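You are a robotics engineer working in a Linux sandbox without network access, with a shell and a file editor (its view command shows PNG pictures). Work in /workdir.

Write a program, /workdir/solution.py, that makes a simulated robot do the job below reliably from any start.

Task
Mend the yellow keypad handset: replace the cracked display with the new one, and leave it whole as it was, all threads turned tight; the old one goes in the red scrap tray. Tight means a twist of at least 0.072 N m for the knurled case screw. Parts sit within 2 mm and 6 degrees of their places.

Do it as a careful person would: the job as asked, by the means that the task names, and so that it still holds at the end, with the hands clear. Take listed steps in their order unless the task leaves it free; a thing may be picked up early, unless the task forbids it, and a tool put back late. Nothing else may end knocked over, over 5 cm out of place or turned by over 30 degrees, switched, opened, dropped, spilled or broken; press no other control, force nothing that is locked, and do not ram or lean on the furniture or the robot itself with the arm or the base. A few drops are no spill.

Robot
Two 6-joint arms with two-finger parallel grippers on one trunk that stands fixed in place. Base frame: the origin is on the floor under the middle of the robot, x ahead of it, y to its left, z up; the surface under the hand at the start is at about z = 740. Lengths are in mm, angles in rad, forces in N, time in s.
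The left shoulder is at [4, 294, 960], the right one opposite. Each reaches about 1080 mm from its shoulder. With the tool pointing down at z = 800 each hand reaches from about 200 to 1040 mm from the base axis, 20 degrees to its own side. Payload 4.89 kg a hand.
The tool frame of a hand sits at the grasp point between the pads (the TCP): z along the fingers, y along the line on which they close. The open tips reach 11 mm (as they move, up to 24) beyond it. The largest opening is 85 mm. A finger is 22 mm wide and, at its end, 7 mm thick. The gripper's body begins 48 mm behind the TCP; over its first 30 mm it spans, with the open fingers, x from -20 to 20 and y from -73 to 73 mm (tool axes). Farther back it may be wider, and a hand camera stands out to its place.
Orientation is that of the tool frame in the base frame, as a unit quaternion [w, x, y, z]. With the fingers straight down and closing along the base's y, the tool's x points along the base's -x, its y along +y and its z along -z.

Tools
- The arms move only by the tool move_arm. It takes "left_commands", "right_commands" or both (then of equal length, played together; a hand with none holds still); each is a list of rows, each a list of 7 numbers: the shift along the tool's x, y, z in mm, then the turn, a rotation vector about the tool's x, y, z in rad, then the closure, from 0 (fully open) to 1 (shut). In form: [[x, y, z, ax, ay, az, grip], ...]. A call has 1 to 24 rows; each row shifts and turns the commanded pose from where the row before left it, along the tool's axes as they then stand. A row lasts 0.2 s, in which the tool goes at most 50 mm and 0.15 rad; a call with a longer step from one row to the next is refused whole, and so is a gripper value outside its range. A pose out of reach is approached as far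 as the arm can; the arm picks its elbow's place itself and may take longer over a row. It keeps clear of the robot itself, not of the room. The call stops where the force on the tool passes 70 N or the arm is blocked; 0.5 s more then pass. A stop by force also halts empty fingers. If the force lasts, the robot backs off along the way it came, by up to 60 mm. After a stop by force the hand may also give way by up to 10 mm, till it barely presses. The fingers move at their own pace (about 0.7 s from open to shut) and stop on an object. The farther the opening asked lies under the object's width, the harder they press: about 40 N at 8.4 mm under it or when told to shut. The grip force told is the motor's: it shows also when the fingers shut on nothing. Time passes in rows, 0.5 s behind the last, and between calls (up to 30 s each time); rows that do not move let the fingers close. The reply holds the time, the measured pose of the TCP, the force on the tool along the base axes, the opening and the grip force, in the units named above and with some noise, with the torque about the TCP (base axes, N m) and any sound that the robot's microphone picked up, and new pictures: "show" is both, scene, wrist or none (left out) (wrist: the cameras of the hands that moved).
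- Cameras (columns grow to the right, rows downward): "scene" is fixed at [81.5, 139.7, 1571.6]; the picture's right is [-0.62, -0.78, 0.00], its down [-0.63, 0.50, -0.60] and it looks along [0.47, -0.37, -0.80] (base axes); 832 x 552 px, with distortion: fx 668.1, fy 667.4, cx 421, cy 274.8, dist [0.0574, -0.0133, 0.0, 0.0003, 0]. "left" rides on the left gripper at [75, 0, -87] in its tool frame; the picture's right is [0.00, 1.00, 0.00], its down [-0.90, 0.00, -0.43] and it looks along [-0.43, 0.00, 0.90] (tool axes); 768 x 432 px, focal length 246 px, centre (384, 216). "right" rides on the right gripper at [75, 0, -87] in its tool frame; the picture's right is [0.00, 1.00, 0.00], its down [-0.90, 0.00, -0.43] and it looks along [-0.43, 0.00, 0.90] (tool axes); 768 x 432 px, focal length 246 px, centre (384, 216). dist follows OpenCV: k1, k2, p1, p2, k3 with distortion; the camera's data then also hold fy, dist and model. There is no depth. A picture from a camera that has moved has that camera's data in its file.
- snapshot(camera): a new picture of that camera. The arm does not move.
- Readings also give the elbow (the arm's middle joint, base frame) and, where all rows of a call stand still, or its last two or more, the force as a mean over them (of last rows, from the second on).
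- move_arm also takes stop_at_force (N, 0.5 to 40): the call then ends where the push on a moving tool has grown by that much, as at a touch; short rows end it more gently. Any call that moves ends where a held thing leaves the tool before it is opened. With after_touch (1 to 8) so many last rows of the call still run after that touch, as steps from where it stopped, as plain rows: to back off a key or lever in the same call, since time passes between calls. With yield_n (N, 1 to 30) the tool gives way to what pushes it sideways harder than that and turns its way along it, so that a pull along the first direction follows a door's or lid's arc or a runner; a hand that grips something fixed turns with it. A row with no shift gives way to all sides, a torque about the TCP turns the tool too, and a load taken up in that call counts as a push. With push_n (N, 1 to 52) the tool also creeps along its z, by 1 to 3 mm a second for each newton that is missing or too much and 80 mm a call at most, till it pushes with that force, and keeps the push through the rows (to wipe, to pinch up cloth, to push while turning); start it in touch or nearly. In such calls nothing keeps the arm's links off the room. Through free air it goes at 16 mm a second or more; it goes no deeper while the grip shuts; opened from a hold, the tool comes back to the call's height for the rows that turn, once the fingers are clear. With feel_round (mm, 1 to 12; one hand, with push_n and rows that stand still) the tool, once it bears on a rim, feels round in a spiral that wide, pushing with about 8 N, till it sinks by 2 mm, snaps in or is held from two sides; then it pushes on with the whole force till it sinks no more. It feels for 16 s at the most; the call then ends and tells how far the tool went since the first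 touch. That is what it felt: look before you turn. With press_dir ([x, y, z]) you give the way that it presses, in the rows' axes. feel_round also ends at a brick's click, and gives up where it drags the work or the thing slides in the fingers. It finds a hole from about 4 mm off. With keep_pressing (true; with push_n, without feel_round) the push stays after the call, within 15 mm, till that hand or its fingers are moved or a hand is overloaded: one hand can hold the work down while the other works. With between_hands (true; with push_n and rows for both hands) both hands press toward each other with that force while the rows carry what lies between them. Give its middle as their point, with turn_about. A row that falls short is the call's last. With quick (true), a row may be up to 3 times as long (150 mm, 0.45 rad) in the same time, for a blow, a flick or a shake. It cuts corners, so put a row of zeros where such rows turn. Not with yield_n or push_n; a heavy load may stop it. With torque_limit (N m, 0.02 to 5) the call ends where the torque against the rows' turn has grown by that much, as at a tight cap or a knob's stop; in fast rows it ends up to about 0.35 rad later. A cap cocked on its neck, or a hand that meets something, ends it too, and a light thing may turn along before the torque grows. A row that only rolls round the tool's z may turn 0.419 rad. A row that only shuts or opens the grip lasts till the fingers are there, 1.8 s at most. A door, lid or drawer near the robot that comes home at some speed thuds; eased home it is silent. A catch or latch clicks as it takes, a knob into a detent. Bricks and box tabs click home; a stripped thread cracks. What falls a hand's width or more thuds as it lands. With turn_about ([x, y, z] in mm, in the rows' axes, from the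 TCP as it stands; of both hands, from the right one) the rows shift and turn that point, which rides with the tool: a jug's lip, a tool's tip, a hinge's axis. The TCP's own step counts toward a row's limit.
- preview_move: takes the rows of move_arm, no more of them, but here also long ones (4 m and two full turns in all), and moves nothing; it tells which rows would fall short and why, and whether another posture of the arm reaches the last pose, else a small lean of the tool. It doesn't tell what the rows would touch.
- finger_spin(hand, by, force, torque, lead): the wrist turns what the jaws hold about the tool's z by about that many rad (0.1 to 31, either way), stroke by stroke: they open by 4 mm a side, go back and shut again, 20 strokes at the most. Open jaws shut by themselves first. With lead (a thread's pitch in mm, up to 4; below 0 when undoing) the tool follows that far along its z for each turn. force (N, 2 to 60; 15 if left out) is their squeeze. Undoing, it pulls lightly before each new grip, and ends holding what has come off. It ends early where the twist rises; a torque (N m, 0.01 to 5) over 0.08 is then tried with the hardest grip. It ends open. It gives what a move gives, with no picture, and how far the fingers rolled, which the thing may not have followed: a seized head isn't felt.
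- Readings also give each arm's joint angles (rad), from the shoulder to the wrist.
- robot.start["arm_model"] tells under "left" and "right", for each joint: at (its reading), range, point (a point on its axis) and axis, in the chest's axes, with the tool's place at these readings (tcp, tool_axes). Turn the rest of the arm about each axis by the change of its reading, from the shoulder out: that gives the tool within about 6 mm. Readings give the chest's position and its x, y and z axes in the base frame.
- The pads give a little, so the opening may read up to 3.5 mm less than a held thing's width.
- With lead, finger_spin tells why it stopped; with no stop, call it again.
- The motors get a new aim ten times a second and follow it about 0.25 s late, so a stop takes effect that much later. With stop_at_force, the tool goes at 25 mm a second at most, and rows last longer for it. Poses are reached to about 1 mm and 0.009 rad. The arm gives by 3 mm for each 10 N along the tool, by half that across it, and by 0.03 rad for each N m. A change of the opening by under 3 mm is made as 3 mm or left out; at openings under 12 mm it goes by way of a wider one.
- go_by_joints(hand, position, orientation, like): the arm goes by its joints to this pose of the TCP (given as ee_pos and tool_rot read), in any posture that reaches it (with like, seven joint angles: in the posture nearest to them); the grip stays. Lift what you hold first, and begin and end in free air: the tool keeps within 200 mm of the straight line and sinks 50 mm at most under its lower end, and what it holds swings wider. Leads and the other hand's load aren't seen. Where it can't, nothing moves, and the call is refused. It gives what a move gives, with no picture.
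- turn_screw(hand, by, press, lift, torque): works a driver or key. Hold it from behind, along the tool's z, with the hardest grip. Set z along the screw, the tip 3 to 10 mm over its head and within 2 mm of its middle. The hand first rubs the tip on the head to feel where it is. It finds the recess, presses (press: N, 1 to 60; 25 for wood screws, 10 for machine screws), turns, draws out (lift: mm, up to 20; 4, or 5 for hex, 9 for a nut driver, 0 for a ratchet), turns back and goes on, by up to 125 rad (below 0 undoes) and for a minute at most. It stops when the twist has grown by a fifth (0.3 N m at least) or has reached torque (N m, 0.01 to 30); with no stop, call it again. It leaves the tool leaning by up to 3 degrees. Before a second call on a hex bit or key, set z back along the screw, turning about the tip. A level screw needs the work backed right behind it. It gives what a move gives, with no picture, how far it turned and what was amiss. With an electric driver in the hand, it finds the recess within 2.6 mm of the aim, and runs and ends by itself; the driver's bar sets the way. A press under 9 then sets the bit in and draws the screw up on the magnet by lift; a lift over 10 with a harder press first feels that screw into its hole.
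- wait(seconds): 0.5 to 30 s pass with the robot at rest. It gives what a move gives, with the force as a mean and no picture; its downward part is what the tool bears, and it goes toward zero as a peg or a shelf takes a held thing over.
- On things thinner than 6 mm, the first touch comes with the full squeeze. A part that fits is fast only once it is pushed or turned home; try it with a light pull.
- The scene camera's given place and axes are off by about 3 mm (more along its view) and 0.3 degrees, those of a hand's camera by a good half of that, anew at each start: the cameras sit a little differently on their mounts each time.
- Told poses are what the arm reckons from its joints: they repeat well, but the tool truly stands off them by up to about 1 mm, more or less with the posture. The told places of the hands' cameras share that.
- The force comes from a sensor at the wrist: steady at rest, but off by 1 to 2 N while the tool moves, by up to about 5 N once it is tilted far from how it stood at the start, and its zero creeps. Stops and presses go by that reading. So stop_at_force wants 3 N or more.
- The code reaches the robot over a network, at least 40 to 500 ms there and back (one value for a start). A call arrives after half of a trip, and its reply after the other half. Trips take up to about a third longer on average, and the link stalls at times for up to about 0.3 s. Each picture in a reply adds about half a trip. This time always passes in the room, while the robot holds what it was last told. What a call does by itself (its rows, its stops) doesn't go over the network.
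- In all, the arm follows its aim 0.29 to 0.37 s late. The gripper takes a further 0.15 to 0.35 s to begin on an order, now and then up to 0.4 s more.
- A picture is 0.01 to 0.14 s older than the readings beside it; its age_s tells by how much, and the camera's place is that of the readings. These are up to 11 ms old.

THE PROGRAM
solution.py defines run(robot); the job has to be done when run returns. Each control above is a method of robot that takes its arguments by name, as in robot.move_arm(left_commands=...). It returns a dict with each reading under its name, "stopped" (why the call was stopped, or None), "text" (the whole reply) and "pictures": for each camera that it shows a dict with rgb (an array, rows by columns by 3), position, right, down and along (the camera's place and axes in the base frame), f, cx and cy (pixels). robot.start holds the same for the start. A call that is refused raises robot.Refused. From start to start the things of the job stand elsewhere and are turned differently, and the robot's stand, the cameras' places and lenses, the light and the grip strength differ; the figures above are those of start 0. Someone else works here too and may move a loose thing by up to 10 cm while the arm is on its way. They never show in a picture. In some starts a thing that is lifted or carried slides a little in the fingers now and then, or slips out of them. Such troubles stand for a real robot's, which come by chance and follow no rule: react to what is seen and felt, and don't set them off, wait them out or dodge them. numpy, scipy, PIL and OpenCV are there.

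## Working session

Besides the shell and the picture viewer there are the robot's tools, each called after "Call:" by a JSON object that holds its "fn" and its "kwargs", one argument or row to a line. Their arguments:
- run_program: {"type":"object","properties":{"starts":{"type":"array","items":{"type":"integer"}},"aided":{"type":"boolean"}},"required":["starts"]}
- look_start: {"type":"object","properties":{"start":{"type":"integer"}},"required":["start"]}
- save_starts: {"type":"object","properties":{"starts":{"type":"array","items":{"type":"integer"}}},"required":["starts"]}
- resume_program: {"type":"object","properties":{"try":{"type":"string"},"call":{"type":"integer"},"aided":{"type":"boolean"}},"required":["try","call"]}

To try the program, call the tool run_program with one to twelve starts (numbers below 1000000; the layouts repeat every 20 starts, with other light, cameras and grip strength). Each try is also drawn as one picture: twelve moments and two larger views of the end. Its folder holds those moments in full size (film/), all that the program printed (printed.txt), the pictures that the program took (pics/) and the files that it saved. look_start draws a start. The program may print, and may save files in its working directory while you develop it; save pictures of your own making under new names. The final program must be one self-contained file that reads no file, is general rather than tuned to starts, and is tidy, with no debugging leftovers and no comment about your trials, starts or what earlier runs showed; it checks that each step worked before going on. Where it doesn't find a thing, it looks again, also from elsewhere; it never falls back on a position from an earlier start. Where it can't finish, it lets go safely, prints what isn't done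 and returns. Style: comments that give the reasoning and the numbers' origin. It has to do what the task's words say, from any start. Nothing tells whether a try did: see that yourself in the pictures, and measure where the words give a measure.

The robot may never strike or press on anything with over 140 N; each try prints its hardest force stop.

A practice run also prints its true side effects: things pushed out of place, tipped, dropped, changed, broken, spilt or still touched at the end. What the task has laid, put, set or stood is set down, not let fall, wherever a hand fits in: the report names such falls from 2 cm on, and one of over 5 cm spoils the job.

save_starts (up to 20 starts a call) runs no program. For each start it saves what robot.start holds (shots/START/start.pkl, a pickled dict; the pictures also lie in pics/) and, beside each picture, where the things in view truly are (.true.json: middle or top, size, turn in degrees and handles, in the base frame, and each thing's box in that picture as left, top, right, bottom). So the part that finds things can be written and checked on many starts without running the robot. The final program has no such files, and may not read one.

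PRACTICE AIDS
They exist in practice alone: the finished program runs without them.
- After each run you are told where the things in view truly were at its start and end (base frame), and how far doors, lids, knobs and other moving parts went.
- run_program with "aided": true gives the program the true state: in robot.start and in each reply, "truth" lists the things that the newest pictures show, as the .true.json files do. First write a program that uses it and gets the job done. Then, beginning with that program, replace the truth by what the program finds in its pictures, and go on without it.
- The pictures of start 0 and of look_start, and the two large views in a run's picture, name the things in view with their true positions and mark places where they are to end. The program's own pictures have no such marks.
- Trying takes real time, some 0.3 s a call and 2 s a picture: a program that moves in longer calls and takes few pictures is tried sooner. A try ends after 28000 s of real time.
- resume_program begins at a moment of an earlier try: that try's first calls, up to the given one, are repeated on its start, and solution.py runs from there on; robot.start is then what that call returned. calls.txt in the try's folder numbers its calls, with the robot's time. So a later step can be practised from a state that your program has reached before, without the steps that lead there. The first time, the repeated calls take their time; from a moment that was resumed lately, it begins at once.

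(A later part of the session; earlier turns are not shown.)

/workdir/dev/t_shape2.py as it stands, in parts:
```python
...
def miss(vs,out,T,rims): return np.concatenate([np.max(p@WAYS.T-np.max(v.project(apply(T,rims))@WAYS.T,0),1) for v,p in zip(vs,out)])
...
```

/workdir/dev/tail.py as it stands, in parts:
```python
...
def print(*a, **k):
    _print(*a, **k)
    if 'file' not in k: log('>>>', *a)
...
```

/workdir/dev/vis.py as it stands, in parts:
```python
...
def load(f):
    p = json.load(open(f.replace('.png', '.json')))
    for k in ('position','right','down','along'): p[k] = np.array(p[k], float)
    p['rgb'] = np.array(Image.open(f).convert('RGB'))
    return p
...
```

Call:
{"fn": "run_program", "kwargs": {
  "starts": [125,121],
  "aided": true
}}

```text
start 125: the program ran to its end; ended at 588 s after 216 calls; force stops 0; side effects: none; picture: runs/068_start125/film.png
truly, at the start (base frame, mm): new display middle [484.0, -98.0, 754.0], turned -90.0 degrees; display retainer middle [635.0, -210.0, 765.0], turned -90.0 degrees; keypad middle [607.0, -210.0, 771.0], turned -90.0 degrees; yellow front cover middle [635.0, -210.0, 768.0], turned -90.0 degrees; knurled case screw middle [574.0, -210.0, 774.0], turned -90.0 degrees; knurled case screw middle [696.0, -210.0, 774.0], turned -90.0 degrees; cracked display middle [655.0, -210.0, 764.0], turned -90.0 degrees; red scrap tray top [675.0, -390.0, 744.0], turned -90.0 degrees; screw block middle [535.0, -360.0, 746.0], turned -90.0 degrees; zoom camera middle [570.0, 159.0, 754.0], turned -90.0 degrees; processor shield middle [515.0, 159.0, 754.0], turned -90.0 degrees; spares board middle [584.0, -38.0, 749.0], turned -90.0 degrees; wide camera middle [570.0, 211.0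, 754.0], turned -90.0 degrees; vibration motor middle [515.0, 211.0, 755.0], turned -90.0 degrees; module bracket middle [690.0, 159.0, 754.0], turned -90.0 degrees; lens ring middle [625.0, 211.0, 754.0], turned -90.0 degrees
truly, at the end (base frame, mm): new display middle [484.0, -98.0, 754.0], turned -90.0 degrees; display retainer middle [636.0, -210.0, 766.0], turned -91.0 degrees; keypad middle [608.0, -210.0, 771.0], turned -90.0 degrees; earpiece capsule middle [668.0, -214.0, 768.0], turned -74.0 degrees; yellow front cover middle [635.0, -210.0, 768.0], turned -90.0 degrees; knurled case screw middle [574.0, -210.0, 778.0], turned 63.0 degrees; knurled case screw middle [535.0, -340.0, 753.0], turned -36.0 degrees; cracked display middle [655.0, -210.0, 764.0], turned -90.0 degrees; red scrap tray top [675.0, -390.0, 744.0], turned -90.0 degrees; speaker module middle [515.0, 315.0, 755.0], turned -90.0 degrees; charging port module middle [515.0, 263.0, 755.0], turned -90.0 degrees; vibration motor middle [515.0, 211.0, 755.0], turned -90.0 degrees; radio shield middle [570.0, 315.0, 754.0], turned -90.0 degrees; sim holder middle [570.0, 263.0, 754.0], turned -90.0 degrees; wide camera middle [570.0, 211.0, 754.0], turned -90.0 degrees; processor shield middle [515.0, 159.0, 754.0], turned -90.0 degrees

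start 121: the program ran to its end; ended at 594 s after 235 calls; force stops 0; side effects: none; picture: runs/068_start121/film.png
truly, at the start (base frame, mm): new display middle [600.0, -132.0, 754.0], turned -94.0 degrees; display retainer middle [735.0, -260.0, 765.0], turned -90.0 degrees; keypad middle [707.0, -260.0, 771.0], turned -90.0 degrees; yellow front cover middle [735.0, -260.0, 768.0], turned -90.0 degrees; knurled case screw middle [674.0, -260.0, 774.0], turned -90.0 degrees; knurled case screw middle [796.0, -260.0, 774.0], turned -90.0 degrees; cracked display middle [755.0, -260.0, 764.0], turned -90.0 degrees; red scrap tray top [775.0, -440.0, 744.0], turned -90.0 degrees; zoom camera middle [670.0, 109.0, 754.0], turned -90.0 degrees; processor shield middle [615.0, 109.0, 754.0], turned -90.0 degrees; wide camera middle [670.0, 161.0, 754.0], turned -90.0 degrees; vibration motor middle [615.0, 161.0, 755.0], turned -90.0 degrees; spares board middle [704.0, -79.0, 749.0], turned -94.0 degrees; lens ring middle [725.0, 161.0, 754.0], turned -90.0 degrees; module bracket middle [790.0, 109.0, 754.0], turned -90.0 degrees; module parts board middle [710.0, 187.0, 748.0], turned -90.0 degrees
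truly, at the end (base frame, mm): new display middle [600.0, -132.0, 754.0], turned -94.0 degrees; display retainer middle [736.0, -260.0, 766.0], turned -90.0 degrees; keypad middle [708.0, -260.0, 771.0], turned -90.0 degrees; yellow front cover middle [735.0, -260.0, 768.0], turned -90.0 degrees; knurled case screw middle [674.0, -260.0, 778.0], turned -45.0 degrees; knurled case screw middle [635.0, -389.0, 753.0], turned -31.0 degrees; cracked display middle [760.0, -260.0, 765.0], turned -89.0 degrees; red scrap tray top [775.0, -440.0, 744.0], turned -90.0 degrees; speaker module middle [615.0, 265.0, 755.0], turned -90.0 degrees; charging port module middle [615.0, 213.0, 755.0], turned -90.0 degrees; vibration motor middle [615.0, 161.0, 755.0], turned -90.0 degrees; radio shield middle [670.0, 265.0, 754.0], turned -90.0 degrees; sim holder middle [670.0, 213.0, 754.0], turned -90.0 degrees; processor shield middle [615.0, 109.0, 754.0], turned -90.0 degrees; wide camera middle [670.0, 161.0, 754.0], turned -90.0 degrees; earpiece module middle [725.0, 265.0, 754.0], turned -90.0 degrees
```

```bash
cd /workdir; cp final_060.py solution.py; python dev/an_feel.py '068_*'; python - <<'EOF'
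import json,glob
for f in sorted(glob.glob('/workdir/runs/068_*/trials.txt')):
    for l in open(f):
        r=json.loads(l)
        if 'logs' in r: print(r.get('depth'),r['off'],[x[1:] for x in r['logs'] if x[0]=='insert'],' '.join(f'{x[2]}{x[3]}/{x[4][2]}' for x in r['logs'] if x[0]=='landing')[:260])
EOF
```

```text
068_start121 10 miss 0 ['it has slid in the fingers', 'it has slid in the fingers']
068_start125 11 miss 0 []
exact 13 miss 0 jump 4 unseen 0 tries [0 7 1 3 0 1 0 0 0 0 1] final depth hist [4 5 1 3 0 0]
off 3 miss 0 jump 1 unseen 0 tries [0 3] final depth hist [1 1 1 0 0 0]
deep 5 miss 0 jump 2 unseen 0 tries [0 4 0 1] final depth hist [0 0 0 0 0 5]
068_start121#2 ok True d 0.35 x -61.0 off [-0.0, 0.0] [1, [0.67, 0.62], 0.8, [1.6, 0.04, -0.33]] [[[674.0, -260.0, 778.0], 0]] {'display r': [1.0, 0.0, 2.0, 2.0], 'keypad': [1.0, 1.0, 2.0, 2.0], 'yellow fr': [0.0, 0.0, 1.0, 2.0], 'cracked d': [3.0, 2.0, 1.0, 3.0]}
068_start121#4 ok True d 0.35 x -61.0 off [-0.0, 0.0] [4, [-0.3, -0.14], 0.5, [-0.51, -0.29, 0.02]] [[[675.0, -260.0, 778.0], 0]] {'display r': [1.0, 0.0, -1.0, -1.0], 'keypad': [1.0, -1.0, -2.0, -1.0], 'cracked d': [2.0, -1.0, 0.0, -1.0]}
068_start121#5 ok True d 0.35 x -61.0 off [0.0, 0.0] [2, [-0.34, -0.43], 0.8, [-1.83, 0.2, -0.24]] [[[675.0, -260.0, 778.0], 0]] {'yellow fr': [0.0, 2.0, -1.0, -1.0]}
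068_start125#6 ok True d 0.35 x -61.0 off [-0.76, -0.1] [0, [0.24, 0.48], 0.3, [1.79, -0.08, -0.01]] [[[574.0, -210.0, 778.0], 0]] {'yellow fr': [-1.0, -1.0, 1.0, 3.0]}
068_start125#7 ok True d 1.6 x -61.0 off [-0.28, -0.88] [2, [-0.17, 0.18], 1.6, [1.99, 0.72, 0.44]] [[[574.0, -210.0, 778.0], 0]] {'display r': [2.0, 1.0, 2.0, 2.0], 'keypad': [0.0, 0.0, 1.0, 2.0], 'earpiece ': [-13.0, 0.0, 0.0, 2.0], 'yellow fr': [1.0, 2.0, 0.0, -2.0], 'cracked d': [0.0, 1.0, 1.0, 2.0]}
068_start125#8 ok True d 1.6 x -61.0 off [-0.0, -0.0] [0, [-0.25, -0.14], 1.8, [0.35, 0.27, -0.02]] [[[574.0, -210.0, 778.0], 0]] {'keypad': [1.0, 0.0, -1.0, 0.0], 'earpiece ': [0.0, -2.0, -1.0, -2.0], 'cracked d': [0.0, -1.0, -1.0, -2.0]}
068_start125#9 ok True d 0.35 x -61.0 off [0.0, 0.0] [9, [-0.54, 0.24], 0.4, [1.02, -0.27, -0.25]] [[[574.0, -210.0, 778.0], 0]] {'display r': [1.0, 0.0, -1.0, -1.0], 'yellow fr': [0.0, 0.0, -1.0, -2.0]}
0.35 [-0.0, 0.0] [[[0.12, 0.34, -25.45], -0.91]] [-0.26, -0.27]0.3/0.72
None [-0.8, -0.57] [] 
1.6 [0.04, -0.55] [[[-0.21, 0.05, -25.85], -0.81]] [0.2, 0.02]1.5/1.0
0.35 [-0.0, 0.0] [[[0.22, 0.35, -25.54], -0.2]] [-0.13, 0.23]0.2/0.22 [0.67, 0.62]0.8/-0.33
1.6 [-0.19, 0.38] [[[0.51, 0.13, -25.64], -0.3]] [0.27, -0.32]1.5/0.3
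0.35 [-0.0, 0.0] [[[0.54, 0.03, -25.44], -0.7]] [-0.25, -0.28]0.2/0.37 [-0.25, -0.09]0.1/0.32 [-0.16, 0.12]-0.1/0.57 [-0.11, 0.16]-0.3/0.61 [-0.3, -0.14]0.5/0.02
0.35 [0.0, 0.0] [[[0.2, 0.11, -26.04], -0.6]] [-0.28, -0.21]0.1/0.43 [-0.15, 0.16]0.0/0.18 [-0.34, -0.43]0.8/-0.24
0.35 [-0.0, 0.0] [[[-0.04, 0.11, -25.64], -0.7]] [-0.42, 0.24]0.3/0.56
0.35 [0.0, -0.0] [[[0.77, 0.31, -26.34], -0.9]] [0.13, 0.02]0.0/0.35 [-0.11, 0.08]-0.2/0.74 [0.12, 0.14]0.5/0.92
0.35 [-0.0, 0.0] [[[-0.63, 0.34, -25.64], -0.4]] [-0.07, 0.09]0.3/0.79
0.35 [-0.0, 0.0] [[[0.75, 0.41, -25.24], -0.5]] [0.17, -0.17]0.0/0.43 [0.07, -0.07]-0.3/0.33 [0.07, 0.03]0.3/0.71
0.35 [0.0, -0.0] [[[0.05, -0.07, -25.55], -0.81]] [-0.18, 0.18]0.7/-0.06
0.35 [-0.0, -0.0] [[[0.13, -0.17, -24.74], -0.2]] [0.14, 0.07]0.9/-1.6
0.35 [0.0, -0.0] [[[0.17, -0.01, -25.54], -0.6]] [0.23, 0.21]0.5/0.13
0.35 [-0.53, 0.2] [[[-0.06, 0.05, -25.54], -0.6]] [0.03, -0.05]0.6/-0.08
0.35 [0.59, -0.07] [[[-0.14, -0.06, -25.14], -0.5]] [0.03, -0.04]0.4/0.35
0.35 [0.0, 0.0] [[[0.25, -0.16, -25.94], -1.2]] [0.12, -0.03]0.4/-0.69
0.35 [-0.76, -0.1] [[[-0.05, -0.09, -25.44], -1.0]] [0.24, 0.48]0.3/-0.01
1.6 [-0.28, -0.88] [[[-0.04, -0.06, -25.44], -0.5]] [0.43, 0.09]0.0/4.3 [0.22, 0.57]0.0/3.39 [-0.17, 0.18]1.6/0.44
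1.6 [-0.0, -0.0] [[[-0.39, -0.22, -25.54], -0.4]] [-0.25, -0.14]1.8/-0.02
0.35 [0.0, 0.0] [[[-0.22, -0.22, -25.34], -0.3]] [-0.17, -0.1]-0.2/0.1 [-0.36, -0.56]-0.3/-0.03 [-0.26, -0.39]-0.1/-0.41 [-0.27, -0.49]0.0/-0.58 [-0.27, -0.59]-0.3/-0.23 [0.15, 0.2]-0.2/-0.05 [0.15, 0.1]0.0/-0.16 [-0.08, -0.89]0.2/-0.05 [0.35, -0.01]0.1/-0.21 [-0.54, 0.24]0.4/-0.25
1.6 [0.0, 0.0] [[[0.09, 0.04, -25.64], -0.3]] [-0.25, -0.12]2.0/-0.72
```

```bash
cd /workdir; cp -r src src_feel; cp src_bak_060/*.py src/; cat > dev/an_bias.py <<'EOF'
import json,glob,sys,numpy as np
from scipy.optimize import minimize
R=[]
for pat in sys.argv[1:]:
  for f in sorted(glob.glob(f'/workdir/runs/{pat}/trials.txt')):
    tr=[r for r in map(json.loads,open(f)) if 'tip' in r]
    if not tr: continue
    H=np.array([r['held'] for r in tr]); 
    hh=np.array([np.array(r['head'])-r['hole'][:2] for r in tr if r['ok']]).reshape(-1,2)
    st=np.array([r['held'] for r in tr if r['pulls'] is None])
    print(f.split('/')[-2],'held y %.2f+-%.2f'%(H[:,1].mean(),H[:,1].std()),'held x(block) %.2f+-%.2f n%d'%(st[:,0].mean(),st[:,0].std(),len(st)),'head-hole',hh.mean(0).round(2) if len(hh) else '',hh.std(0).round(2) if len(hh) else '')
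    R+=tr
d=np.array([np.array(r['tip'])[:2]-r['hole'][:2] for r in R]); miss=np.array([not r['ok'] for r in R])
held=np.array([[r['held'][1],-r['held'][0]] for r in R])   # base axes at yaw -90
blk=np.array([r['pulls'] is None for r in R])
def nll(p,use):
    bx,by,r0,s,pm,ax,ay,ab=p
    o=d+[bx,by]-use*held*np.c_[np.full(len(d),ax),np.where(blk,ab,ay)]
    P=np.clip(1/(1+np.exp(-pm))/(1+np.exp(-(np.hypot(*o.T)-r0)/abs(s))),1e-4,1-1e-4)
    return -np.sum(np.where(miss,np.log(P),np.log(1-P)))+0.5*(ax**2+ay**2+ab**2)
for use in (0,1):
    res=sorted((minimize(nll,[*np.random.randn(2)*.2,.8,.15,0,0,0,0],args=(use,),method='Nelder-Mead',options=dict(maxiter=4000)) for _ in range(8)),key=lambda r:r.fun)
    for r in res[:3]: print(use,round(r.fun,2),r.x.round(2))
# map
for y in np.arange(2,-2.1,-0.25):
    print('%5.2f '%y+''.join((lambda m:' .' if not m.any() else (' X' if miss[m].all() else ' o' if not miss[m].any() else ' %'))((np.abs(d[:,0]-x)<=.125)&(np.abs(d[:,1]-y)<=.125)) for x in np.arange(-2,2.1,.25)))
EOF
python dev/an_bias.py '066_*' '065_*' 2>&1 | grep -v Warn; grep -h "   insert" runs/05[79]_*/debug.txt | tr -d '[]' | awk '{x+=$2;y+=$3;xx+=$2*$2;yy+=$3*$3;n++} END{print n, x/n, sqrt(xx/n-x*x/n/n), y/n, sqrt(yy/n-y*y/n/n)}'; grep "   insert\|stands" runs/059_start104/debug.txt
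```

```text
066_start104 held y -0.14+-0.16 held x(block) 0.01+-0.09 n7 head-hole [ 0.6  -0.06] [0.31 0.38]
066_start110 held y -0.07+-0.16 held x(block) 0.18+-0.14 n5 head-hole [ 0.06 -0.14] [0.44 0.49]
066_start113 held y 0.00+-0.09 held x(block) 0.14+-0.09 n8 head-hole [ 0.02 -0.19] [0.41 0.34]
066_start116 held y 0.11+-0.16 held x(block) -0.08+-0.16 n6 head-hole [ 0.4  -0.24] [0.27 0.39]
066_start117 held y 0.12+-0.03 held x(block) 0.07+-0.07 n2 head-hole  
066_start118 held y -0.06+-0.13 held x(block) -0.36+-0.64 n3 head-hole [-0.12 -0.36] [0.57 0.1 ]
066_start121 held y -0.07+-0.16 held x(block) 0.32+-0.07 n9 head-hole [ 0.07 -0.31] [0.24 0.26]
066_start122 held y 0.05+-0.20 held x(block) 0.18+-0.07 n2 head-hole [ 0.46 -0.26] [0.29 0.17]
066_start123 held y -0.03+-0.08 held x(block) 0.36+-0.11 n8 head-hole [ 0.3  -0.29] [0.31 0.31]
066_start125 held y -0.03+-0.22 held x(block) -0.02+-0.08 n4 head-hole [ 0.37 -0.16] [0.07 0.39]
066_start127 held y -0.08+-0.13 held x(block) -0.06+-0.10 n14 head-hole [ 0.34 -0.09] [0.3  0.35]
066_start52 held y 0.14+-0.12 held x(block) 0.09+-0.09 n7 head-hole [ 0.25 -0.2 ] [0.43 0.39]
065_start125 held y -0.21+-0.18 held x(block) -0.19+-0.00 n1 head-hole [0.46 0.02] [0.18 0.41]
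0 110.26 [-0.16 -0.35  1.05  0.3   0.52  0.1   0.02 -0.16]
0 110.27 [-0.15 -0.35  1.04  0.3   0.5  -0.01  0.11 -0.22]
0 110.27 [-0.15 -0.35  1.05  0.3   0.5  -0.04 -0.25 -0.03]
1 106.4 [-0.17 -0.23  1.15  0.3   0.7   0.59  0.91  0.23]
1 106.67 [-0.21 -0.23  1.27  0.36  1.13  0.39  0.8   0.24]
1 106.76 [-0.21 -0.23  1.27  0.36  1.14  0.31  0.81  0.16]
 2.00  . . . . . . . . . . . . . . . . .
 1.75  . . . . . X % . X . . . . . . . .
 1.50  . . . X . o . o . o . o . . . . .
 1.25  . . . . . o o o o . . o X . . . .
 1.00  . . X o o o o % o o . % . . X . .
 0.75  . . X . % . % X . o o % % % o . .
 0.50  X . . X . . o o . . . o o . X o .
 0.25  X X X % . . . o o o o % . o . . .
 0.00  o . X X X o . o o o . % % % . o .
-0.25  . . . . X % o . o . % o % o o . .
-0.50  . . % X % . o % o . o o . o X o .
-0.75  . . X . % % X . . o X X . X o . .
-1.00  . . . X . o . % . . % . % . o . .
-1.25  . . o o X . . X X o o X X . . . .
-1.50  . . . . . . % . % . % . . . . . .
-1.75  . . . X . . . % o % . . . . . . .
-2.00  . . . . . . . . . . . . . . . . .
48 0.03875 0.230946 0.0352083 0.126343
   insert [  0.05   0.09 -25.85]
#163 t=359.9 visit<stands<fasten n=5 [573.80 -210.00 811.30 | -2 -2 -1571] F=[-0.6, 0.3, -0.3] Tz=0.0 w=22.0 ff=0.0 q7=1.716 
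#164 PIC look<look<visit<stands<fasten
   stands [-0.71  1.07  2.8 ] 0.15625
   insert [  0.05   0.17 -25.55]
#244 t=523.9 visit<stands<fasten n=5 [573.50 -209.70 811.80 | -2 -2 -1579] F=[-0.4, -0.1, 0.5] Tz=-0.01 w=21.3 ff=0.1 q7=1.724 
#245 PIC look<look<visit<stands<fasten
   stands [ 0.12 -0.39  2.8 ] 0.84375
   insert [ -0.08   0.26 -25.65]
#288 t=628.5 visit<stands<fasten n=5 [696.00 -210.60 811.20 | -0 -0 -1576] F=[0.2, 0.1, 0.3] Tz=-0.01 w=22.0 ff=0.1 q7=1.693 
#289 PIC look<look<visit<stands<fasten
   stands [-0.44 -0.16  2.8 ] 0.796875
#315 t=702.8 visit<stands<fasten_screws n=6 [574.00 -210.20 812.10 | 4 -4 -1576] F=[0.6, -0.2, 0.0] Tz=0.0 w=22.0 ff=0.0 q7=1.721 
#316 PIC look<look<visit<stands<fasten_screws
   stands [ 0.31  0.29 -0.  ] 0.7578125
```

```bash
cd /workdir; sed -n 83,330p src/vision.py
```

```text
# --------------------------------------------------------------------------- edge models

# Colour differences (weights of R, G, B) that rise across an edge from outside to inside.
LIGHT = np.array([1, 1, 1]) / 3
YELLOW = np.array([0.5, 0.5, -1])
GREEN = np.array([-1.0, 1, 0])
RED = np.array([1, -0.5, -0.5])
ORANGE = np.array([1.0, 0, -1])
PALE = np.array([1.0, 0, 0])  # white on the blue cradle
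WHITE = np.array([0, 0, 1.0]) # white on the beige bench
ANY = np.zeros(3)             # for outlines whose background varies: any change of colour counts


def outline(centre, size, colour, radius=0.0, wall=0.0, hole=False, spacing=2.0):
    """Edge samples round a level, rounded rectangle (a circle where the radius is half the size).

    A row holds the point, the outward normal in the plane, the colour weights and the height of the
    side wall below the point. Where that wall faces the camera, its foot is the edge that shows.
    """
    a, b = size[0] / 2 - radius, size[1] / 2 - radius
    samples = []
    for k, (far, half) in enumerate(((a, b), (b, a), (a, b), (b, a))):
        out = np.array([np.cos(k * np.pi / 2), np.sin(k * np.pi / 2)])
        along = np.array([-out[1], out[0]])
        usable = half - (0 if radius else min(1.0, half / 2))   # blur rounds sharp corners off
        count = int(np.ceil(2 * usable / spacing))
        for s in (np.arange(count) + 0.5) / max(count, 1) * 2 - 1:
            samples.append(((far + radius) * out + s * usable * along, out))
        count = int(np.ceil(radius * np.pi / 2 / spacing))
        for t in (np.arange(count) + 0.5) / max(count, 1) * np.pi / 2:
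            normal = np.cos(t) * out + np.sin(t) * along
            samples.append((far * out + half * along + radius * normal, normal))
    sign = -1 if hole else 1
    return np.array([[centre[0] + p[0], centre[1] + p[1], centre[2], *(sign * n), *colour, wall]
                     for p, n in samples])


def disc(centre, diameter, colour, wall=0.0, hole=False, spacing=1.5):
    return outline(centre, (diameter, diameter), colour, diameter / 2, wall, hole, spacing)


def shifted(edges, xyz):
    edges = edges.copy()
    edges[:, :3] += xyz
    return edges


def edge_points(edges, T, eye):
    """The samples as seen from the eye: points in the part's frame, and normals in the base frame."""
    points = edges[:, :3].copy()
    normals = np.c_[edges[:, 3:5], np.zeros(len(edges))] @ T[:3, :3].T
    facing = np.sum((eye - apply(T, points)) * normals, 1) > 0
    points[facing, 2] -= edges[facing, 8]
    return points, normals


# --------------------------------------------------------------------------- pictures

GAMMA = 2.0

# How far a pose may be off its guess (mm along x, y, z and rad about them).
LEVEL = (2, 2, 0.15, 0.001, 0.001, 0.03)
SEATED = (1, 1, 1, 0.015, 0.015, 0.015)
LOOSE = (3, 3, 6, 0.08, 0.08, 0.05)
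LEANING = (5, 5, 8, 0.2, 0.2, 0.1)
IN_PADS = (2, 0.7, 0.8, 0.004, 0.02, 0.008)
UPRIGHT = (2, 1, 0.01, 0.001, 0.001, 0.001)


class View:
    """A picture of the hand camera, with the camera's pose and the part of it that the gripper hides."""

    def __init__(self, picture, tool, opening, mount=None):
        # The told places of camera and tool err differently. Things are wanted where the tool finds
        # them, so the camera's place is reckoned from the TCP: the mount leads from there to the lens.
        axes = np.column_stack([picture[k] for k in ('right', 'down', 'along')])
        self.anchor = pose(tool[:3, 3], Rotation.from_matrix(axes).as_rotvec())
        self.mount = pose(apply(inv(self.anchor), picture['position'])) if mount is None else mount
        self.camera = self.anchor @ self.mount
        self.tool = tool
        self.focal = np.array([picture['f'], picture.get('fy', picture['f'])])
        self.centre = np.array([picture['cx'], picture['cy']]) - 0.5
        rgb = picture['rgb'].astype(np.float32)
        self.free = self._free_of_gripper(rgb.shape[:2], opening)
        # Contrast thresholds are given for a picture whose bright quarter begins at 1.
        rgb /= max(np.percentile(rgb[self.free > 0].mean(1), 75), 1.0)
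        self.rgb = cv2.GaussianBlur(rgb, (0, 0), 0.6)
        # The lens blurs light, not pixel values: in those, bright things look bigger than they are.
        self.light = cv2.GaussianBlur(rgb ** GAMMA, (0, 0), 0.6)

    def project(self, points, camera=None):
        local = apply(inv(self.camera if camera is None else camera), points)
        return self.centre + self.focal * local[..., :2] / np.maximum(local[..., 2:], 1.0)

    def sample(self, image, pixels):
        pixels = pixels.astype(np.float32)
        return cv2.remap(image, pixels[..., 0], pixels[..., 1], cv2.INTER_LINEAR, borderValue=0)

    def _free_of_gripper(self, shape, opening):
        free = np.full(shape, 1, np.uint8)
        tip, inner = finger_reach(opening), opening / 2
        for side in (-1, 1):
            pad = [(x, y, z) for x in (-11, 11) for y in (inner, inner + 7.5) for z in (tip, tip - 38)]
            links = [(x, y, z) for x in (-14, 14) for y, z in
                     ((inner + 5, tip - 45), (inner + 26, tip - 43))]
            links += [(x, y, -62) for x in (-20, 20) for y in (16, 66)]
            for box in (pad, links):
                pixels = self.project(apply(self.tool, np.array(box) * (1, side, 1)))
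                cv2.fillConvexPoly(free, cv2.convexHull(np.round(pixels).astype(np.int32)), 0)
        palm = [(x, y, z) for x in (-20, 20) for y in (-30, 30) for z in (-57, -70)]
        pixels = self.project(apply(self.tool, palm))
        cv2.fillConvexPoly(free, cv2.convexHull(np.round(pixels).astype(np.int32)), 0)
        # The margin covers the error of the camera's told mount.
        return cv2.erode(free, np.ones((9, 9), np.uint8), borderValue=0).astype(np.float32)

    def hide(self, edges, T):
        """Leaves out of account what a thing covers, so that its edges aren't taken for another's."""
        feet = edges[:, :3] * (1, 1, 0)
        pixels = self.project(apply(T, np.vstack([edges[:, :3], feet])))
        hull = cv2.convexHull(np.round(pixels).astype(np.int32))
        cv2.fillConvexPoly(self.free, hull, 0)
        cv2.polylines(self.free, [hull], True, 0, 5)

    def in_sight(self, edges, T):
        """The share of the samples that the picture would show."""
        return self.sample(self.free, self.project(apply(T, edges[:, :3]))[None]).mean()

    def find_edges(self, edges, T, reach):
        """Looks across each sample for its edge, up to reach pixels either way.

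        Returns the samples in sight: their points, the edge's normal and place in the picture, and
        whether one was found.
        """
        points, normals = edge_points(edges, T, self.camera[:3, 3])
        world = apply(T, points)
        at = self.project(world)
        tangent = self.project(world + 0.1 * np.cross(T[:3, 2], normals)) - at
        tangent /= np.linalg.norm(tangent, axis=1, keepdims=True) + 1e-9
        across = np.c_[tangent[:, 1], -tangent[:, 0]]
        across *= np.sign(np.sum(across * (self.project(world + 0.1 * normals) - at), 1))[:, None]
        seen = self.sample(self.free, at[None])[0] > 0.99
        offsets = np.arange(-reach - 1.5, reach + 1.51, 0.5)
        line = at[:, None] + offsets[None, :, None] * across[:, None]

        def steps(image):
            profile = sum(self.sample(image, line + s * tangent[:, None]) for s in (-1, 0, 1)) / 3
            change, colours = profile[:, :-4] - profile[:, 4:], edges[:, 5:8]
            return np.where(colours.any(1)[:, None], np.einsum('nkc,nc->nk', change, colours),
                            np.sqrt(np.mean(change ** 2, 2)))

        step, contrast = steps(self.light), steps(self.rgb)[:, 1:-1]
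        left, mid, right = step[:, :-2], step[:, 1:-1], step[:, 2:]
        offsets = offsets[3:-3]
        # Of the peaks, a near one is preferred unless a far one is much stronger.
        worth = np.where((mid >= left) & (mid > right) & (contrast > 0.03),
                         np.sqrt(np.abs(contrast)) / (1 + (offsets / reach) ** 2), 0)
        rows, best = np.arange(len(at)), worth.argmax(1)
        left, mid, right = left[rows, best], mid[rows, best], right[rows, best]
        found = worth[rows, best] > 0
        fine = np.where(found, 0.25 * (right - left) / np.maximum(2 * mid - left - right, 1e-6), 0)
        place = at + (offsets[best] + fine)[:, None] * across
        return points[seen], across[seen], place[seen], found[seen]

    def fit(self, edges, T, spread):
        return fit([self], edges, T, spread)

    def search(self, edges, poses, reach, cell):
        """Slides each of the poses, which share one place, to where it suits the edges best. The best come first."""
        centre = poses[0][:3, 3]
        cells = int(np.ceil(reach / cell))
        margin = int(np.ceil(np.linalg.norm(edges[:, :3], axis=1).max() / cell)) + 1
        axis = np.arange(-cells - margin, cells + margin + 1) * cell
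        grid = np.stack([*np.meshgrid(axis, axis, indexing='ij'), np.zeros((len(axis),) * 2)], -1) + centre
        blur = max(0.5, 0.5 * cell * self.focal[0] / np.linalg.norm(self.camera[:3, 3] - centre))
        smooth = cv2.GaussianBlur(self.rgb, (0, 0), blur)
        maps = {}

        def slopes(level, colour):
            """Unit gradients of a top view at that level, as complex numbers; faint ones count for less."""
            if (level, colour) not in maps:
                pixels = self.project(grid + (0, 0, level * cell))
                gx, gy = np.gradient(cv2.GaussianBlur(self.sample(smooth, pixels), (0, 0), 0.8), axis=(0, 1))
                slope = gx + 1j * gy
                # Squaring doubles the angle, which drops an edge's sign.
                slope = slope @ np.float32(colour) if any(colour) else np.mean(slope ** 2, 2)
                faint = 0.02 if any(colour) else 0.02 ** 2
                maps[level, colour] = slope * (self.sample(self.free, pixels) > 0.99) / (np.abs(slope) + faint)
            return maps[level, colour]

        ranking, size = [], 2 * cells + 1
        colours = [tuple(colour) for colour in edges[:, 5:8]]
        for T in poses:
            points, normals = edge_points(edges, T, self.camera[:3, 3])
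            places = np.round((apply(T, points) - centre) / cell).astype(int) + (margin, margin, 0)
            score = np.zeros((size, size), np.float32)
            for (i, j, level), normal, colour in zip(places, normals, colours):
                inward = complex(-normal[0], normal[1]) ** (1 if any(colour) else 2)
                score += (inward * slopes(level, colour)[i:i + size, j:j + size]).real
            i, j = np.unravel_index(score.argmax(), score.shape)
            ranking.append((score[i, j], flat((i - cells) * cell, (j - cells) * cell, 0) @ T))
        return [T for _, T in sorted(ranking, key=lambda entry: -entry[0])]

    def find(self, edges, near, reach, period):
        """A level thing's pose: searches coarsely through all turns that look different, then finely."""
        size = np.hypot(edges[:, 0], edges[:, 1]).max()
        cell = np.clip(min(reach / 30, size / 8), 1, 3)
        # One step of the turn moves the farthest edge by two cells.
        step = 2 * cell / size
        turns = np.arange(-period / 2, period / 2, step) if period else np.zeros(1)
        T = self.search(edges, [levelled(near) @ flat(0, 0, 0, turn) for turn in turns], reach, cell)[0]
        turns = step * np.linspace(-0.75, 0.75, 7) if period else turns
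        return self.search(edges, [T @ flat(0, 0, 0, turn) for turn in turns], 2 * cell, max(cell / 3, 0.7))[0]

    def find_leaning(self, edges, near, reach):
        """The likeliest poses of a flat part that has fallen onto the bench at near, or onto what stands there.

        A fall from the hand's height turns a part by less than 0.6 rad, and leaves no edge more
        than 36 mm above the opposite one.
        """
        half, cell = np.abs(edges[:, :2]).max(0), 2.5
        step = 2 * cell / np.hypot(*half)
        rises = [[rise for rise in range(-18, 19, 6) if abs(rise) < 0.7 * h] for h in half]
        poses = [raised(near, floor + abs(dx) + abs(dy)) @ flat(0, 0, 0, turn)
                 @ pose(turn=(np.arcsin(dy / half[1]), np.arcsin(dx / half[0]), 0))
                 for floor in (1, 11, 21) for dx in rises[0] for dy in rises[1] if floor + abs(dx) + abs(dy) < 28
                 for turn in step * np.arange(-(0.6 // step), 0.6 // step + 1)]
        return self.search(edges[::len(edges) // 70 + 1], poses, reach, cell)[:12]


def robust_solve(misses, start, spread, reach):
    """Least squares on misses in pixels, with outliers faded out and each unknown held near zero."""
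    x, spread = np.array(start, float), np.array(spread, float)
    for scale in np.geomspace(max(reach, 0.5), max(reach / 4, 0.4), 4):
        now = misses(x)
        slope = np.column_stack([(misses(x + 1e-3 * d) - now) / 1e-3 for d in np.diag(spread)])
        # Neighbouring samples err alike, so each counts as good to a pixel only.
        weight = 1 / (1 + (now / scale) ** 2) ** 2
        normal = slope.T @ (weight[:, None] * slope) + np.eye(len(x))
        x -= spread * np.linalg.solve(normal, slope.T @ (weight * now) + x / spread)
    return x


def edge_misses(view, sighting, T, camera=None):
    """By how many pixels the samples of a thing at T miss the edges that were found for them."""
    points, across, place, found = sighting
    return np.sum((view.project(apply(T, points), camera) - place) * across, 1)[found]
```

```bash
cd /workdir; python - <<'EOF'
import glob,re,numpy as np
rows={'low':[], 'up':[], 'low0':[]}
for f in sorted(glob.glob('runs/05[2-9]_*/debug.txt')):
    L=[l for l in open(f) if l.startswith('   stands')]
    v=[[float(x) for x in re.findall(r'-?\d+\.?\d*(?:e-?\d+)?',l)] for l in L]
    v=[x for x in v if x[3]>0.55]
    if len(v)==3 and abs(v[2][2])<0.1:
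        for k,x in zip(rows,v): rows[k].append(x)
for k,v in rows.items():
    v=np.array(v); print(k,len(v),v.mean(0).round(2),v.std(0).round(2))
a,b,c=[np.array(rows[k])[:,:2] for k in rows]
print('corr low-low0',[round(np.corrcoef(a[:,i],c[:,i])[0,1],2) for i in (0,1)],'low-up',[round(np.corrcoef(a[:,i],b[:,i])[0,1],2) for i in (0,1)])
EOF
ls runs/066_start127/pics | sed -n '20,30p'; cat runs/066_start127/pics/$(ls runs/066_start127/pics | grep json | grep -v true | sed -n 15p); echo; sed -n 330,400p src/vision.py; ls dev
```

```text
low 34 [ 0.22 -0.2   2.8   0.78] [0.24 0.15 0.   0.03]
up 34 [-0.27 -0.19  2.8   0.79] [0.3  0.18 0.   0.03]
low0 34 [0.3 0.2 0.  0.8] [0.29 0.15 0.   0.04]
corr low-low0 [np.float64(0.85), np.float64(0.36)] low-up [np.float64(0.79), np.float64(0.29)]
044_right.png
054_right.json
054_right.png
057_right.json
057_right.png
078_right.json
078_right.png
088_right.json
088_right.png
090_right.json
090_right.png
{"position": [560.9, -409.6, 901.2], "right": [0.003, 1.0, -0.0029], "down": [0.9038, -0.0015, 0.428], "along": [0.428, -0.0038, -0.9038], "f": 245.5, "cx": 384.0, "cy": 216.0, "age_s": 0.042}

def fit(views, edges, T, spread, reaches=(4, 2.5, 1.5, 1.5)):
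    """Refines a thing's pose by its edges. Spread: how far each of the six numbers may be off.

    Returns the pose and the share of the samples in sight that lie on an edge.
    """
    start, change = T, np.zeros(6)

    def misses(c):
        return np.concatenate([edge_misses(*pair, start @ pose(c[:3], c[3:])) for pair in zip(views, sightings)])

    for reach in reaches:
        sightings = [view.find_edges(edges, T, reach) for view in views]
        if len(misses(change)) < 6:
            return T, 0.0
        change = robust_solve(misses, change, spread, reach)
        T = start @ pose(change[:3], change[3:])
    in_sight = sum(len(found) for *_, found in sightings)
    return T, np.sum(np.abs(misses(change)) < 0.7) / max(in_sight, 0.3 * len(edges) * len(views))


def calibrate(views, edges, T, height_spread):
    """The camera's true mount and the pose of a level thing, from views of it from all round.

    The thing stays put while the camera's error turns with the hand, which tells the two apart.
    """
    sightings = [view.find_edges(edges, view.fit(edges, view.find(edges, T, 15, 0), LOOSE)[0], 1.5)
                 for view in views]

    def misses(c):
        thing, mount = T @ pose(c[6:9], c[9:]), views[0].mount @ pose(c[:3], c[3:6])
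        return np.concatenate([edge_misses(view, sighting, thing, view.anchor @ mount)
                               for view, sighting in zip(views, sightings)])

    x, spread = np.zeros(12), [1.5, 1.5, 2.5, 0.004, 0.004, 0.004, 3, 3, height_spread, 0.002, 0.002, 0.03]
    for reach in (30, 7, 1.5, 1.5):
        x = robust_solve(misses, x, spread, reach)
    share = np.sum(np.abs(misses(x)) < 0.7) / sum(len(found) for *_, found in sightings)
    return views[0].mount @ pose(x[:3], x[3:6]), T @ pose(x[6:9], x[9:]), share
an_bias.py
an_feel.py
an_many.py
around.sh
b1.py
b2.py
b3.py
b4.py
b5.py
base.py
bundle.py
data.py
ds_screw.py
e1.py
e2.py
e3.py
e4.py
e5.py
e6.py
e7.py
e8.py
fallen.py
insp.py
mk.py
mkdev.py
mkfinal.py
mkx.py
mky.py
mkz.py
mont.py
mount0.npy
mount9.npy
resc.sh
show.sh
t1.py
t_clip.py
t_grips.py
t_lean.py
t_pose2.py
t_screw.py
t_shape.py
t_shape2.py
tail.py
vis.py
x1.py
x_bias.py
x_check.py
x_drops.py
x_inject.py
x_lean.py
x_prev.py
x_reach.py
x_rel.py
x_rework.py
x_shift.py
x_tight.py
xh.py
y_depth.py
y_feel.py
y_many.py
y_rel.py
```

```bash
cd /workdir; ls runs/059_start100 | tr '\n' ' '; echo; cat dev/tail.py | cut -c1-200; cat dev/base.py | head -50; grep -n "PIC" runs/059_start100/debug.txt | cut -c1-90 | sed -n '1,12p;34,60p'
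```

```text
calls.txt debug.txt film.png printed.txt solution.py state_0.pkl state_103.pkl state_115.pkl state_13.pkl state_131.pkl state_145.pkl state_15.pkl state_65.pkl state_89.pkl 
# ---- development logging
import pickle, time, traceback, inspect
np.set_printoptions(suppress=True, precision=2, linewidth=220)
RESUME = None
_log = open('debug.txt', 'w')
def log(*a):
    print(*a, file=_log, flush=True)
def p6(T):
    t = twist(T); return '[%.2f %.2f %.2f | %.0f %.0f %.0f]' % (*t[:3], *(t[3:] * 1000))
def who():
    return '<'.join(f.function for f in inspect.stack(0)[2:7] if f.function not in ('go', '_go', '_fit', 'wrapped', 'call', 'run', '<module>', '_run', 'arrive', '_look'))
class Spy:
    def __init__(s, robot):
        s.robot, s.start, s.Refused, s.n = robot, robot.start, robot.Refused, (RESUME[1] if RESUME else 0)
    def move_arm(s, **k):
        r = s.robot.move_arm(**k); s.n += 1
        notes = [l for l in r['text'].split('\n') if l and not l.startswith(('left_', 'right_', 'chest', 'time_s', 'right joints', 'left joints'))]
        side = 'right' if 'right_commands' in k else 'left'
        w, x, y, z = r[side + '_tool_rot']; T = pose(r[side + '_ee_pos'], Rotation.from_quat([x, y, z, w]).as_rotvec()) @ FLIP
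        log(f"#{s.n} t={r['time_s']} {who()} n={len(k[side + '_commands'])} {p6(T)} F={r.get(side + '_mean force', r[side + '_force'])} Tz={r[side + '_ft_torque'][2]} w={r[side + '_width']} ff={r[side
        return r
    def preview_move(s, **k):
        r = s.robot.preview_move(**k); s.n += 1
        log(f"#{s.n} PREVIEW {r['text'][:200]!r}")
        return r
    def snapshot(s, **k):
        r = s.robot.snapshot(**k); s.n += 1
        log(f"#{s.n} PIC {who()}")
        if r.get('truth'):
            log('      truth:', '; '.join(f"{t['name'][-12:]} {t['centre'][0]:.0f},{t['centre'][1]:.0f},{t['centre'][2]:.0f} y{t['yaw'] + 90:.0f} t{t.get('tilt')}" for t in r['truth'] if 'centre' in t
        return r
_names = {len(v): k for k, v in list(globals().items()) if k.endswith('_EDGES')}
_fit0 = View.fit
def _fit(s, edges, T, spread, *a, **k):
    R, q = _fit0(s, edges, T, spread, *a, **k)
    log(f"      fit {_names.get(len(edges), len(edges))} {[n for n in ('LEVEL', 'SEATED', 'LOOSE', 'IN_PADS', 'UPRIGHT') if globals()[n] is spread]} {p6(R)} q={q:.2f} d={p6(inv(T) @ R)}")
    return R, q
View.fit = _fit
_cal0 = calibrate
def calibrate(*a):
    m, T, q = _cal0(*a); log('      calibrate mount', p6(m), 'at', p6(T), 'q=%.2f' % q); return m, T, q
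_print = print
def print(*a, **k):
    _print(*a, **k)
    if 'file' not in k: log('>>>', *a)
_insp0 = Job.inspect
def _insp(job, part, *a):
    T, share = _insp0(job, part, *a); log('   inspect', part.name, twist(T), 'tilt', tilt_of(T), share); return T, share
Job.inspect = _insp
_steps0 = Job.steps
def _state(job):
    things = {t.name: t for t in [*vars(job).values(), *job.screws] if isinstance(t, Thing)}
    return things
def _steps(job):
    out = []
    for i, (name, f) in enumerate(_steps0(job)):
        def wrapped(f=f, i=i):
            h = job.hand
            if h.rows: h.go()
            st = dict(step=i, bench=job.bench, mount=h.mount, aim=h.aim, closure=h.closure, things={n: (t.at, t.edges) for n, t in _state(job).items()})
            pickle.dump(st, open(f'state_{job.robot.n}.pkl', 'wb')); log(f'==== step {i} at call {job.robot.n}')
            f()
        out.append((name, wrapped))
    if RESUME:
        st = pickle.loads(STATE); h = job.hand
        job.bench, h.mount, h.aim, h.closure = st['bench'], st['mount'], st['aim'], st['closure']
        if h.mount is not None and np.linalg.norm(h.mount[:3, 3]) < 20:
            h.mount = pose(Rotation.from_rotvec((-0.3487, -0.3485, 1.5423)).as_matrix().T @ np.array([75, 0, -88.0])) @ h.mount
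        for n, t in _state(job).items():
            t.at = st['things'][n][0]
        if job.new.at is None and job.board.at is not None: job.new.at = job.board.at @ job.new.stand
        job.handset.period = np.pi
        job.handset.edges = {1: COVER_EDGES, 2: COVER_EDGES, 3: COVER_EDGES, 4: BODY_EDGES, 5: BODY_EDGES, 6: BODY_EDGES, 7: SHELL_EDGES, 8: COVER_EDGES}.get(st['step'], job.handset.edges)
        out = out[st['step']:RESUME[2]]
    return out
Job.steps = _steps
_run = run
def run(robot):
    try: _run(Spy(robot))
    except Exception: log(traceback.format_exc()); raise
import numpy as np, cv2, pickle, os, time, json
from scipy.spatial.transform import Rotation as Rot

def quat_R(q):
    return Rot.from_quat([q[1], q[2], q[3], q[0]]).as_matrix()

def down(yaw=0.0, pitch=0.0, roll=0.0):
    R0 = np.diag([-1.0, 1.0, -1.0])
    return Rot.from_euler('z', yaw).as_matrix() @ R0 @ Rot.from_euler('y', pitch).as_matrix() @ Rot.from_euler('x', roll).as_matrix()

def tip(w):
    return np.sqrt(57.15**2 - (w/2 - 4.9)**2) - 32.8

class Arm:
    def __init__(s, robot, side, grip=None):
        s.robot, s.side = robot, side
        s.take(robot.start); s.sync()
        s.grip = grip if grip is not None else (0.0 if s.width > 83 else 1 - s.width / 85)
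    def sync(s):
        s.cp, s.cR = s.p.copy(), s.R.copy()
    def take(s, r):
        s.r = r
        s.p = np.array(r[s.side + '_ee_pos'], float)
        s.R = quat_R(r[s.side + '_tool_rot'])
        s.F = np.array(r.get(s.side + '_mean force', r[s.side + '_force']), float)
        s.T = np.array(r[s.side + '_ft_torque'], float)
        s.width = r[s.side + '_width']
        s.notes = [l for l in r['text'].split('\n') if not l.startswith(('left_', 'right_', 'chest', 'time_s', 'right joints', 'left joints', 'stopped in'))]
        return r
    def rows(s, p, R, step=40., turn=0.14):
        p = np.array(p, float)
        rv = Rot.from_matrix(s.cR.T @ R).as_rotvec()
        n = int(max(1, np.ceil(np.linalg.norm(p - s.cp) / step - 1e-3), np.ceil(np.linalg.norm(rv) / turn)))
        out = []; Rc, pc = s.cR, s.cp
        for i in range(1, n + 1):
            d = np.round(Rc.T @ (s.cp + (p - s.cp) * i / n - pc), 1)
            a = np.round(Rot.from_matrix(Rc.T @ s.cR @ Rot.from_rotvec(rv * i / n).as_matrix()).as_rotvec(), 3)
            out.append([*d, *a, s.grip])
            pc = pc + Rc @ d; Rc = Rc @ Rot.from_rotvec(a).as_matrix()
        return [[float(v) for v in r] for r in out]
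    def send(s, rows, free=False, **kw):
        kw.setdefault('show', 'none')
        r = s.take(s.robot.move_arm(**{s.side + '_commands': rows}, **kw))
        for w in rows:
            s.cp = s.cp + s.cR @ np.array(w[:3]); s.cR = s.cR @ Rot.from_rotvec(w[3:6]).as_matrix()
        if 'feel_round' in kw or 'yield_n' in kw or (r['stopped'] and ('measured one' in r['stopped'] or 'torque_limit' in kw)):
            s.sync()
        elif r['stopped'] or 'push_n' in kw:
            s.cp = np.array([s.cp[0], s.cp[1], s.p[2]])
        elif free:
4:#3 PIC look<look<survey<find_handset
10:#5 PIC look<look<gauge<find_handset
13:#7 PIC look<look<gauge<find_handset
16:#9 PIC look<look<gauge<find_handset
33:#15 PIC look<look<survey<find_fixtures
45:#17 PIC look<look<visit<unscrew<take_out
62:#32 PIC look<bring<enter_block<take_out<take_out_screws
74:#40 PIC look<look<locate<sits<take_out
78:#42 PIC look<look<visit<unscrew<take_out
95:#57 PIC look<bring<enter_block<take_out<take_out_screws
107:#65 PIC look<look<locate<sits<take_out
113:#67 PIC look<look<locate<sits<move
314:#154 PIC look<bring<insert<fasten<fasten_screws
321:#157 PIC look<look<visit<stands<fasten
352:#182 PIC look<look<lies_right<fasten_screws
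357:#184 PIC look<look<locate<take_screw<fasten
361:#186 PIC look<look<locate<take_screw<fasten
368:#191 PIC look<bring<insert<fasten<fasten_screws
375:#194 PIC look<look<visit<stands<fasten
406:#219 PIC look<look<lies_right<fasten_screws
411:#221 PIC look<look<visit<stands<fasten_screws
```

```bash
cd /workdir; ls -d runs/0[56]*/pics | tr '\n' ' ' | sed 's/runs\///g; s/\/pics//g' | cut -c1-600; echo; grep -n "snapshot" runs/066_start127/calls.txt | sed -n '6,24p' | tr '\n' ';'; python - <<'EOF'
import cv2,glob,numpy as np,json
fs=sorted(glob.glob('/workdir/runs/066_start127/pics/*_right.png'))
print([f.split('/')[-1][:3] for f in fs[:24]])
ims=[]
for f in fs[5:23]:
    j=json.load(open(f[:-4]+'.json'))
    if abs(j['right'][0])>0.9:
        im=cv2.imread(f)[130:270,314:454]; im=cv2.resize(im,None,fx=3,fy=3,interpolation=cv2.INTER_CUBIC); cv2.putText(im,f.split('/')[-1][:3],(5,20),0,0.7,(0,0,255),2); ims.append(im)
ims=ims[:8]; ims+= [np.zeros_like(ims[0])]*(8-len(ims))
cv2.imwrite('/tmp/a.png',np.vstack([np.hstack(ims[:4]),np.hstack(ims[4:])]))
EOF
```

```text
061_start121 061_start122 061_start123 061_start124 061_start125 061_start126 061_start127 061_start128 062_start125 063_start125 064_start125 065_start125 066_start104 066_start110 066_start113 066_start116 066_start117 066_start118 066_start121 066_start122 066_start123 066_start125 066_start127 066_start52 067_start122 067_start125 068_start121 068_start125 

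16:16 35.7 s snapshot;31:31 97.3 s snapshot;39:39 112.2 s snapshot;41:41 116.2 s snapshot;56:56 177.3 s snapshot;64:64 192.1 s snapshot;66:66 194.3 s snapshot;68:68 196.2 s snapshot;73:73 208.5 s snapshot;76:76 212.9 s snapshot;81:81 232.3 s snapshot;84:84 236.7 s snapshot;89:89 256.0 s snapshot;92:92 260.7 s snapshot;95:95 269.6 s snapshot;97:97 272.9 s snapshot;99:99 275.4 s snapshot;107:107 293.5 s snapshot;109:109 296.8 s snapshot;['000', '004', '007', '009', '012', '019', '022', '044', '054', '057', '078', '088', '090', '092', '098', '100', '101', '101', '101', '102', '102', '102', '104', '104']
```

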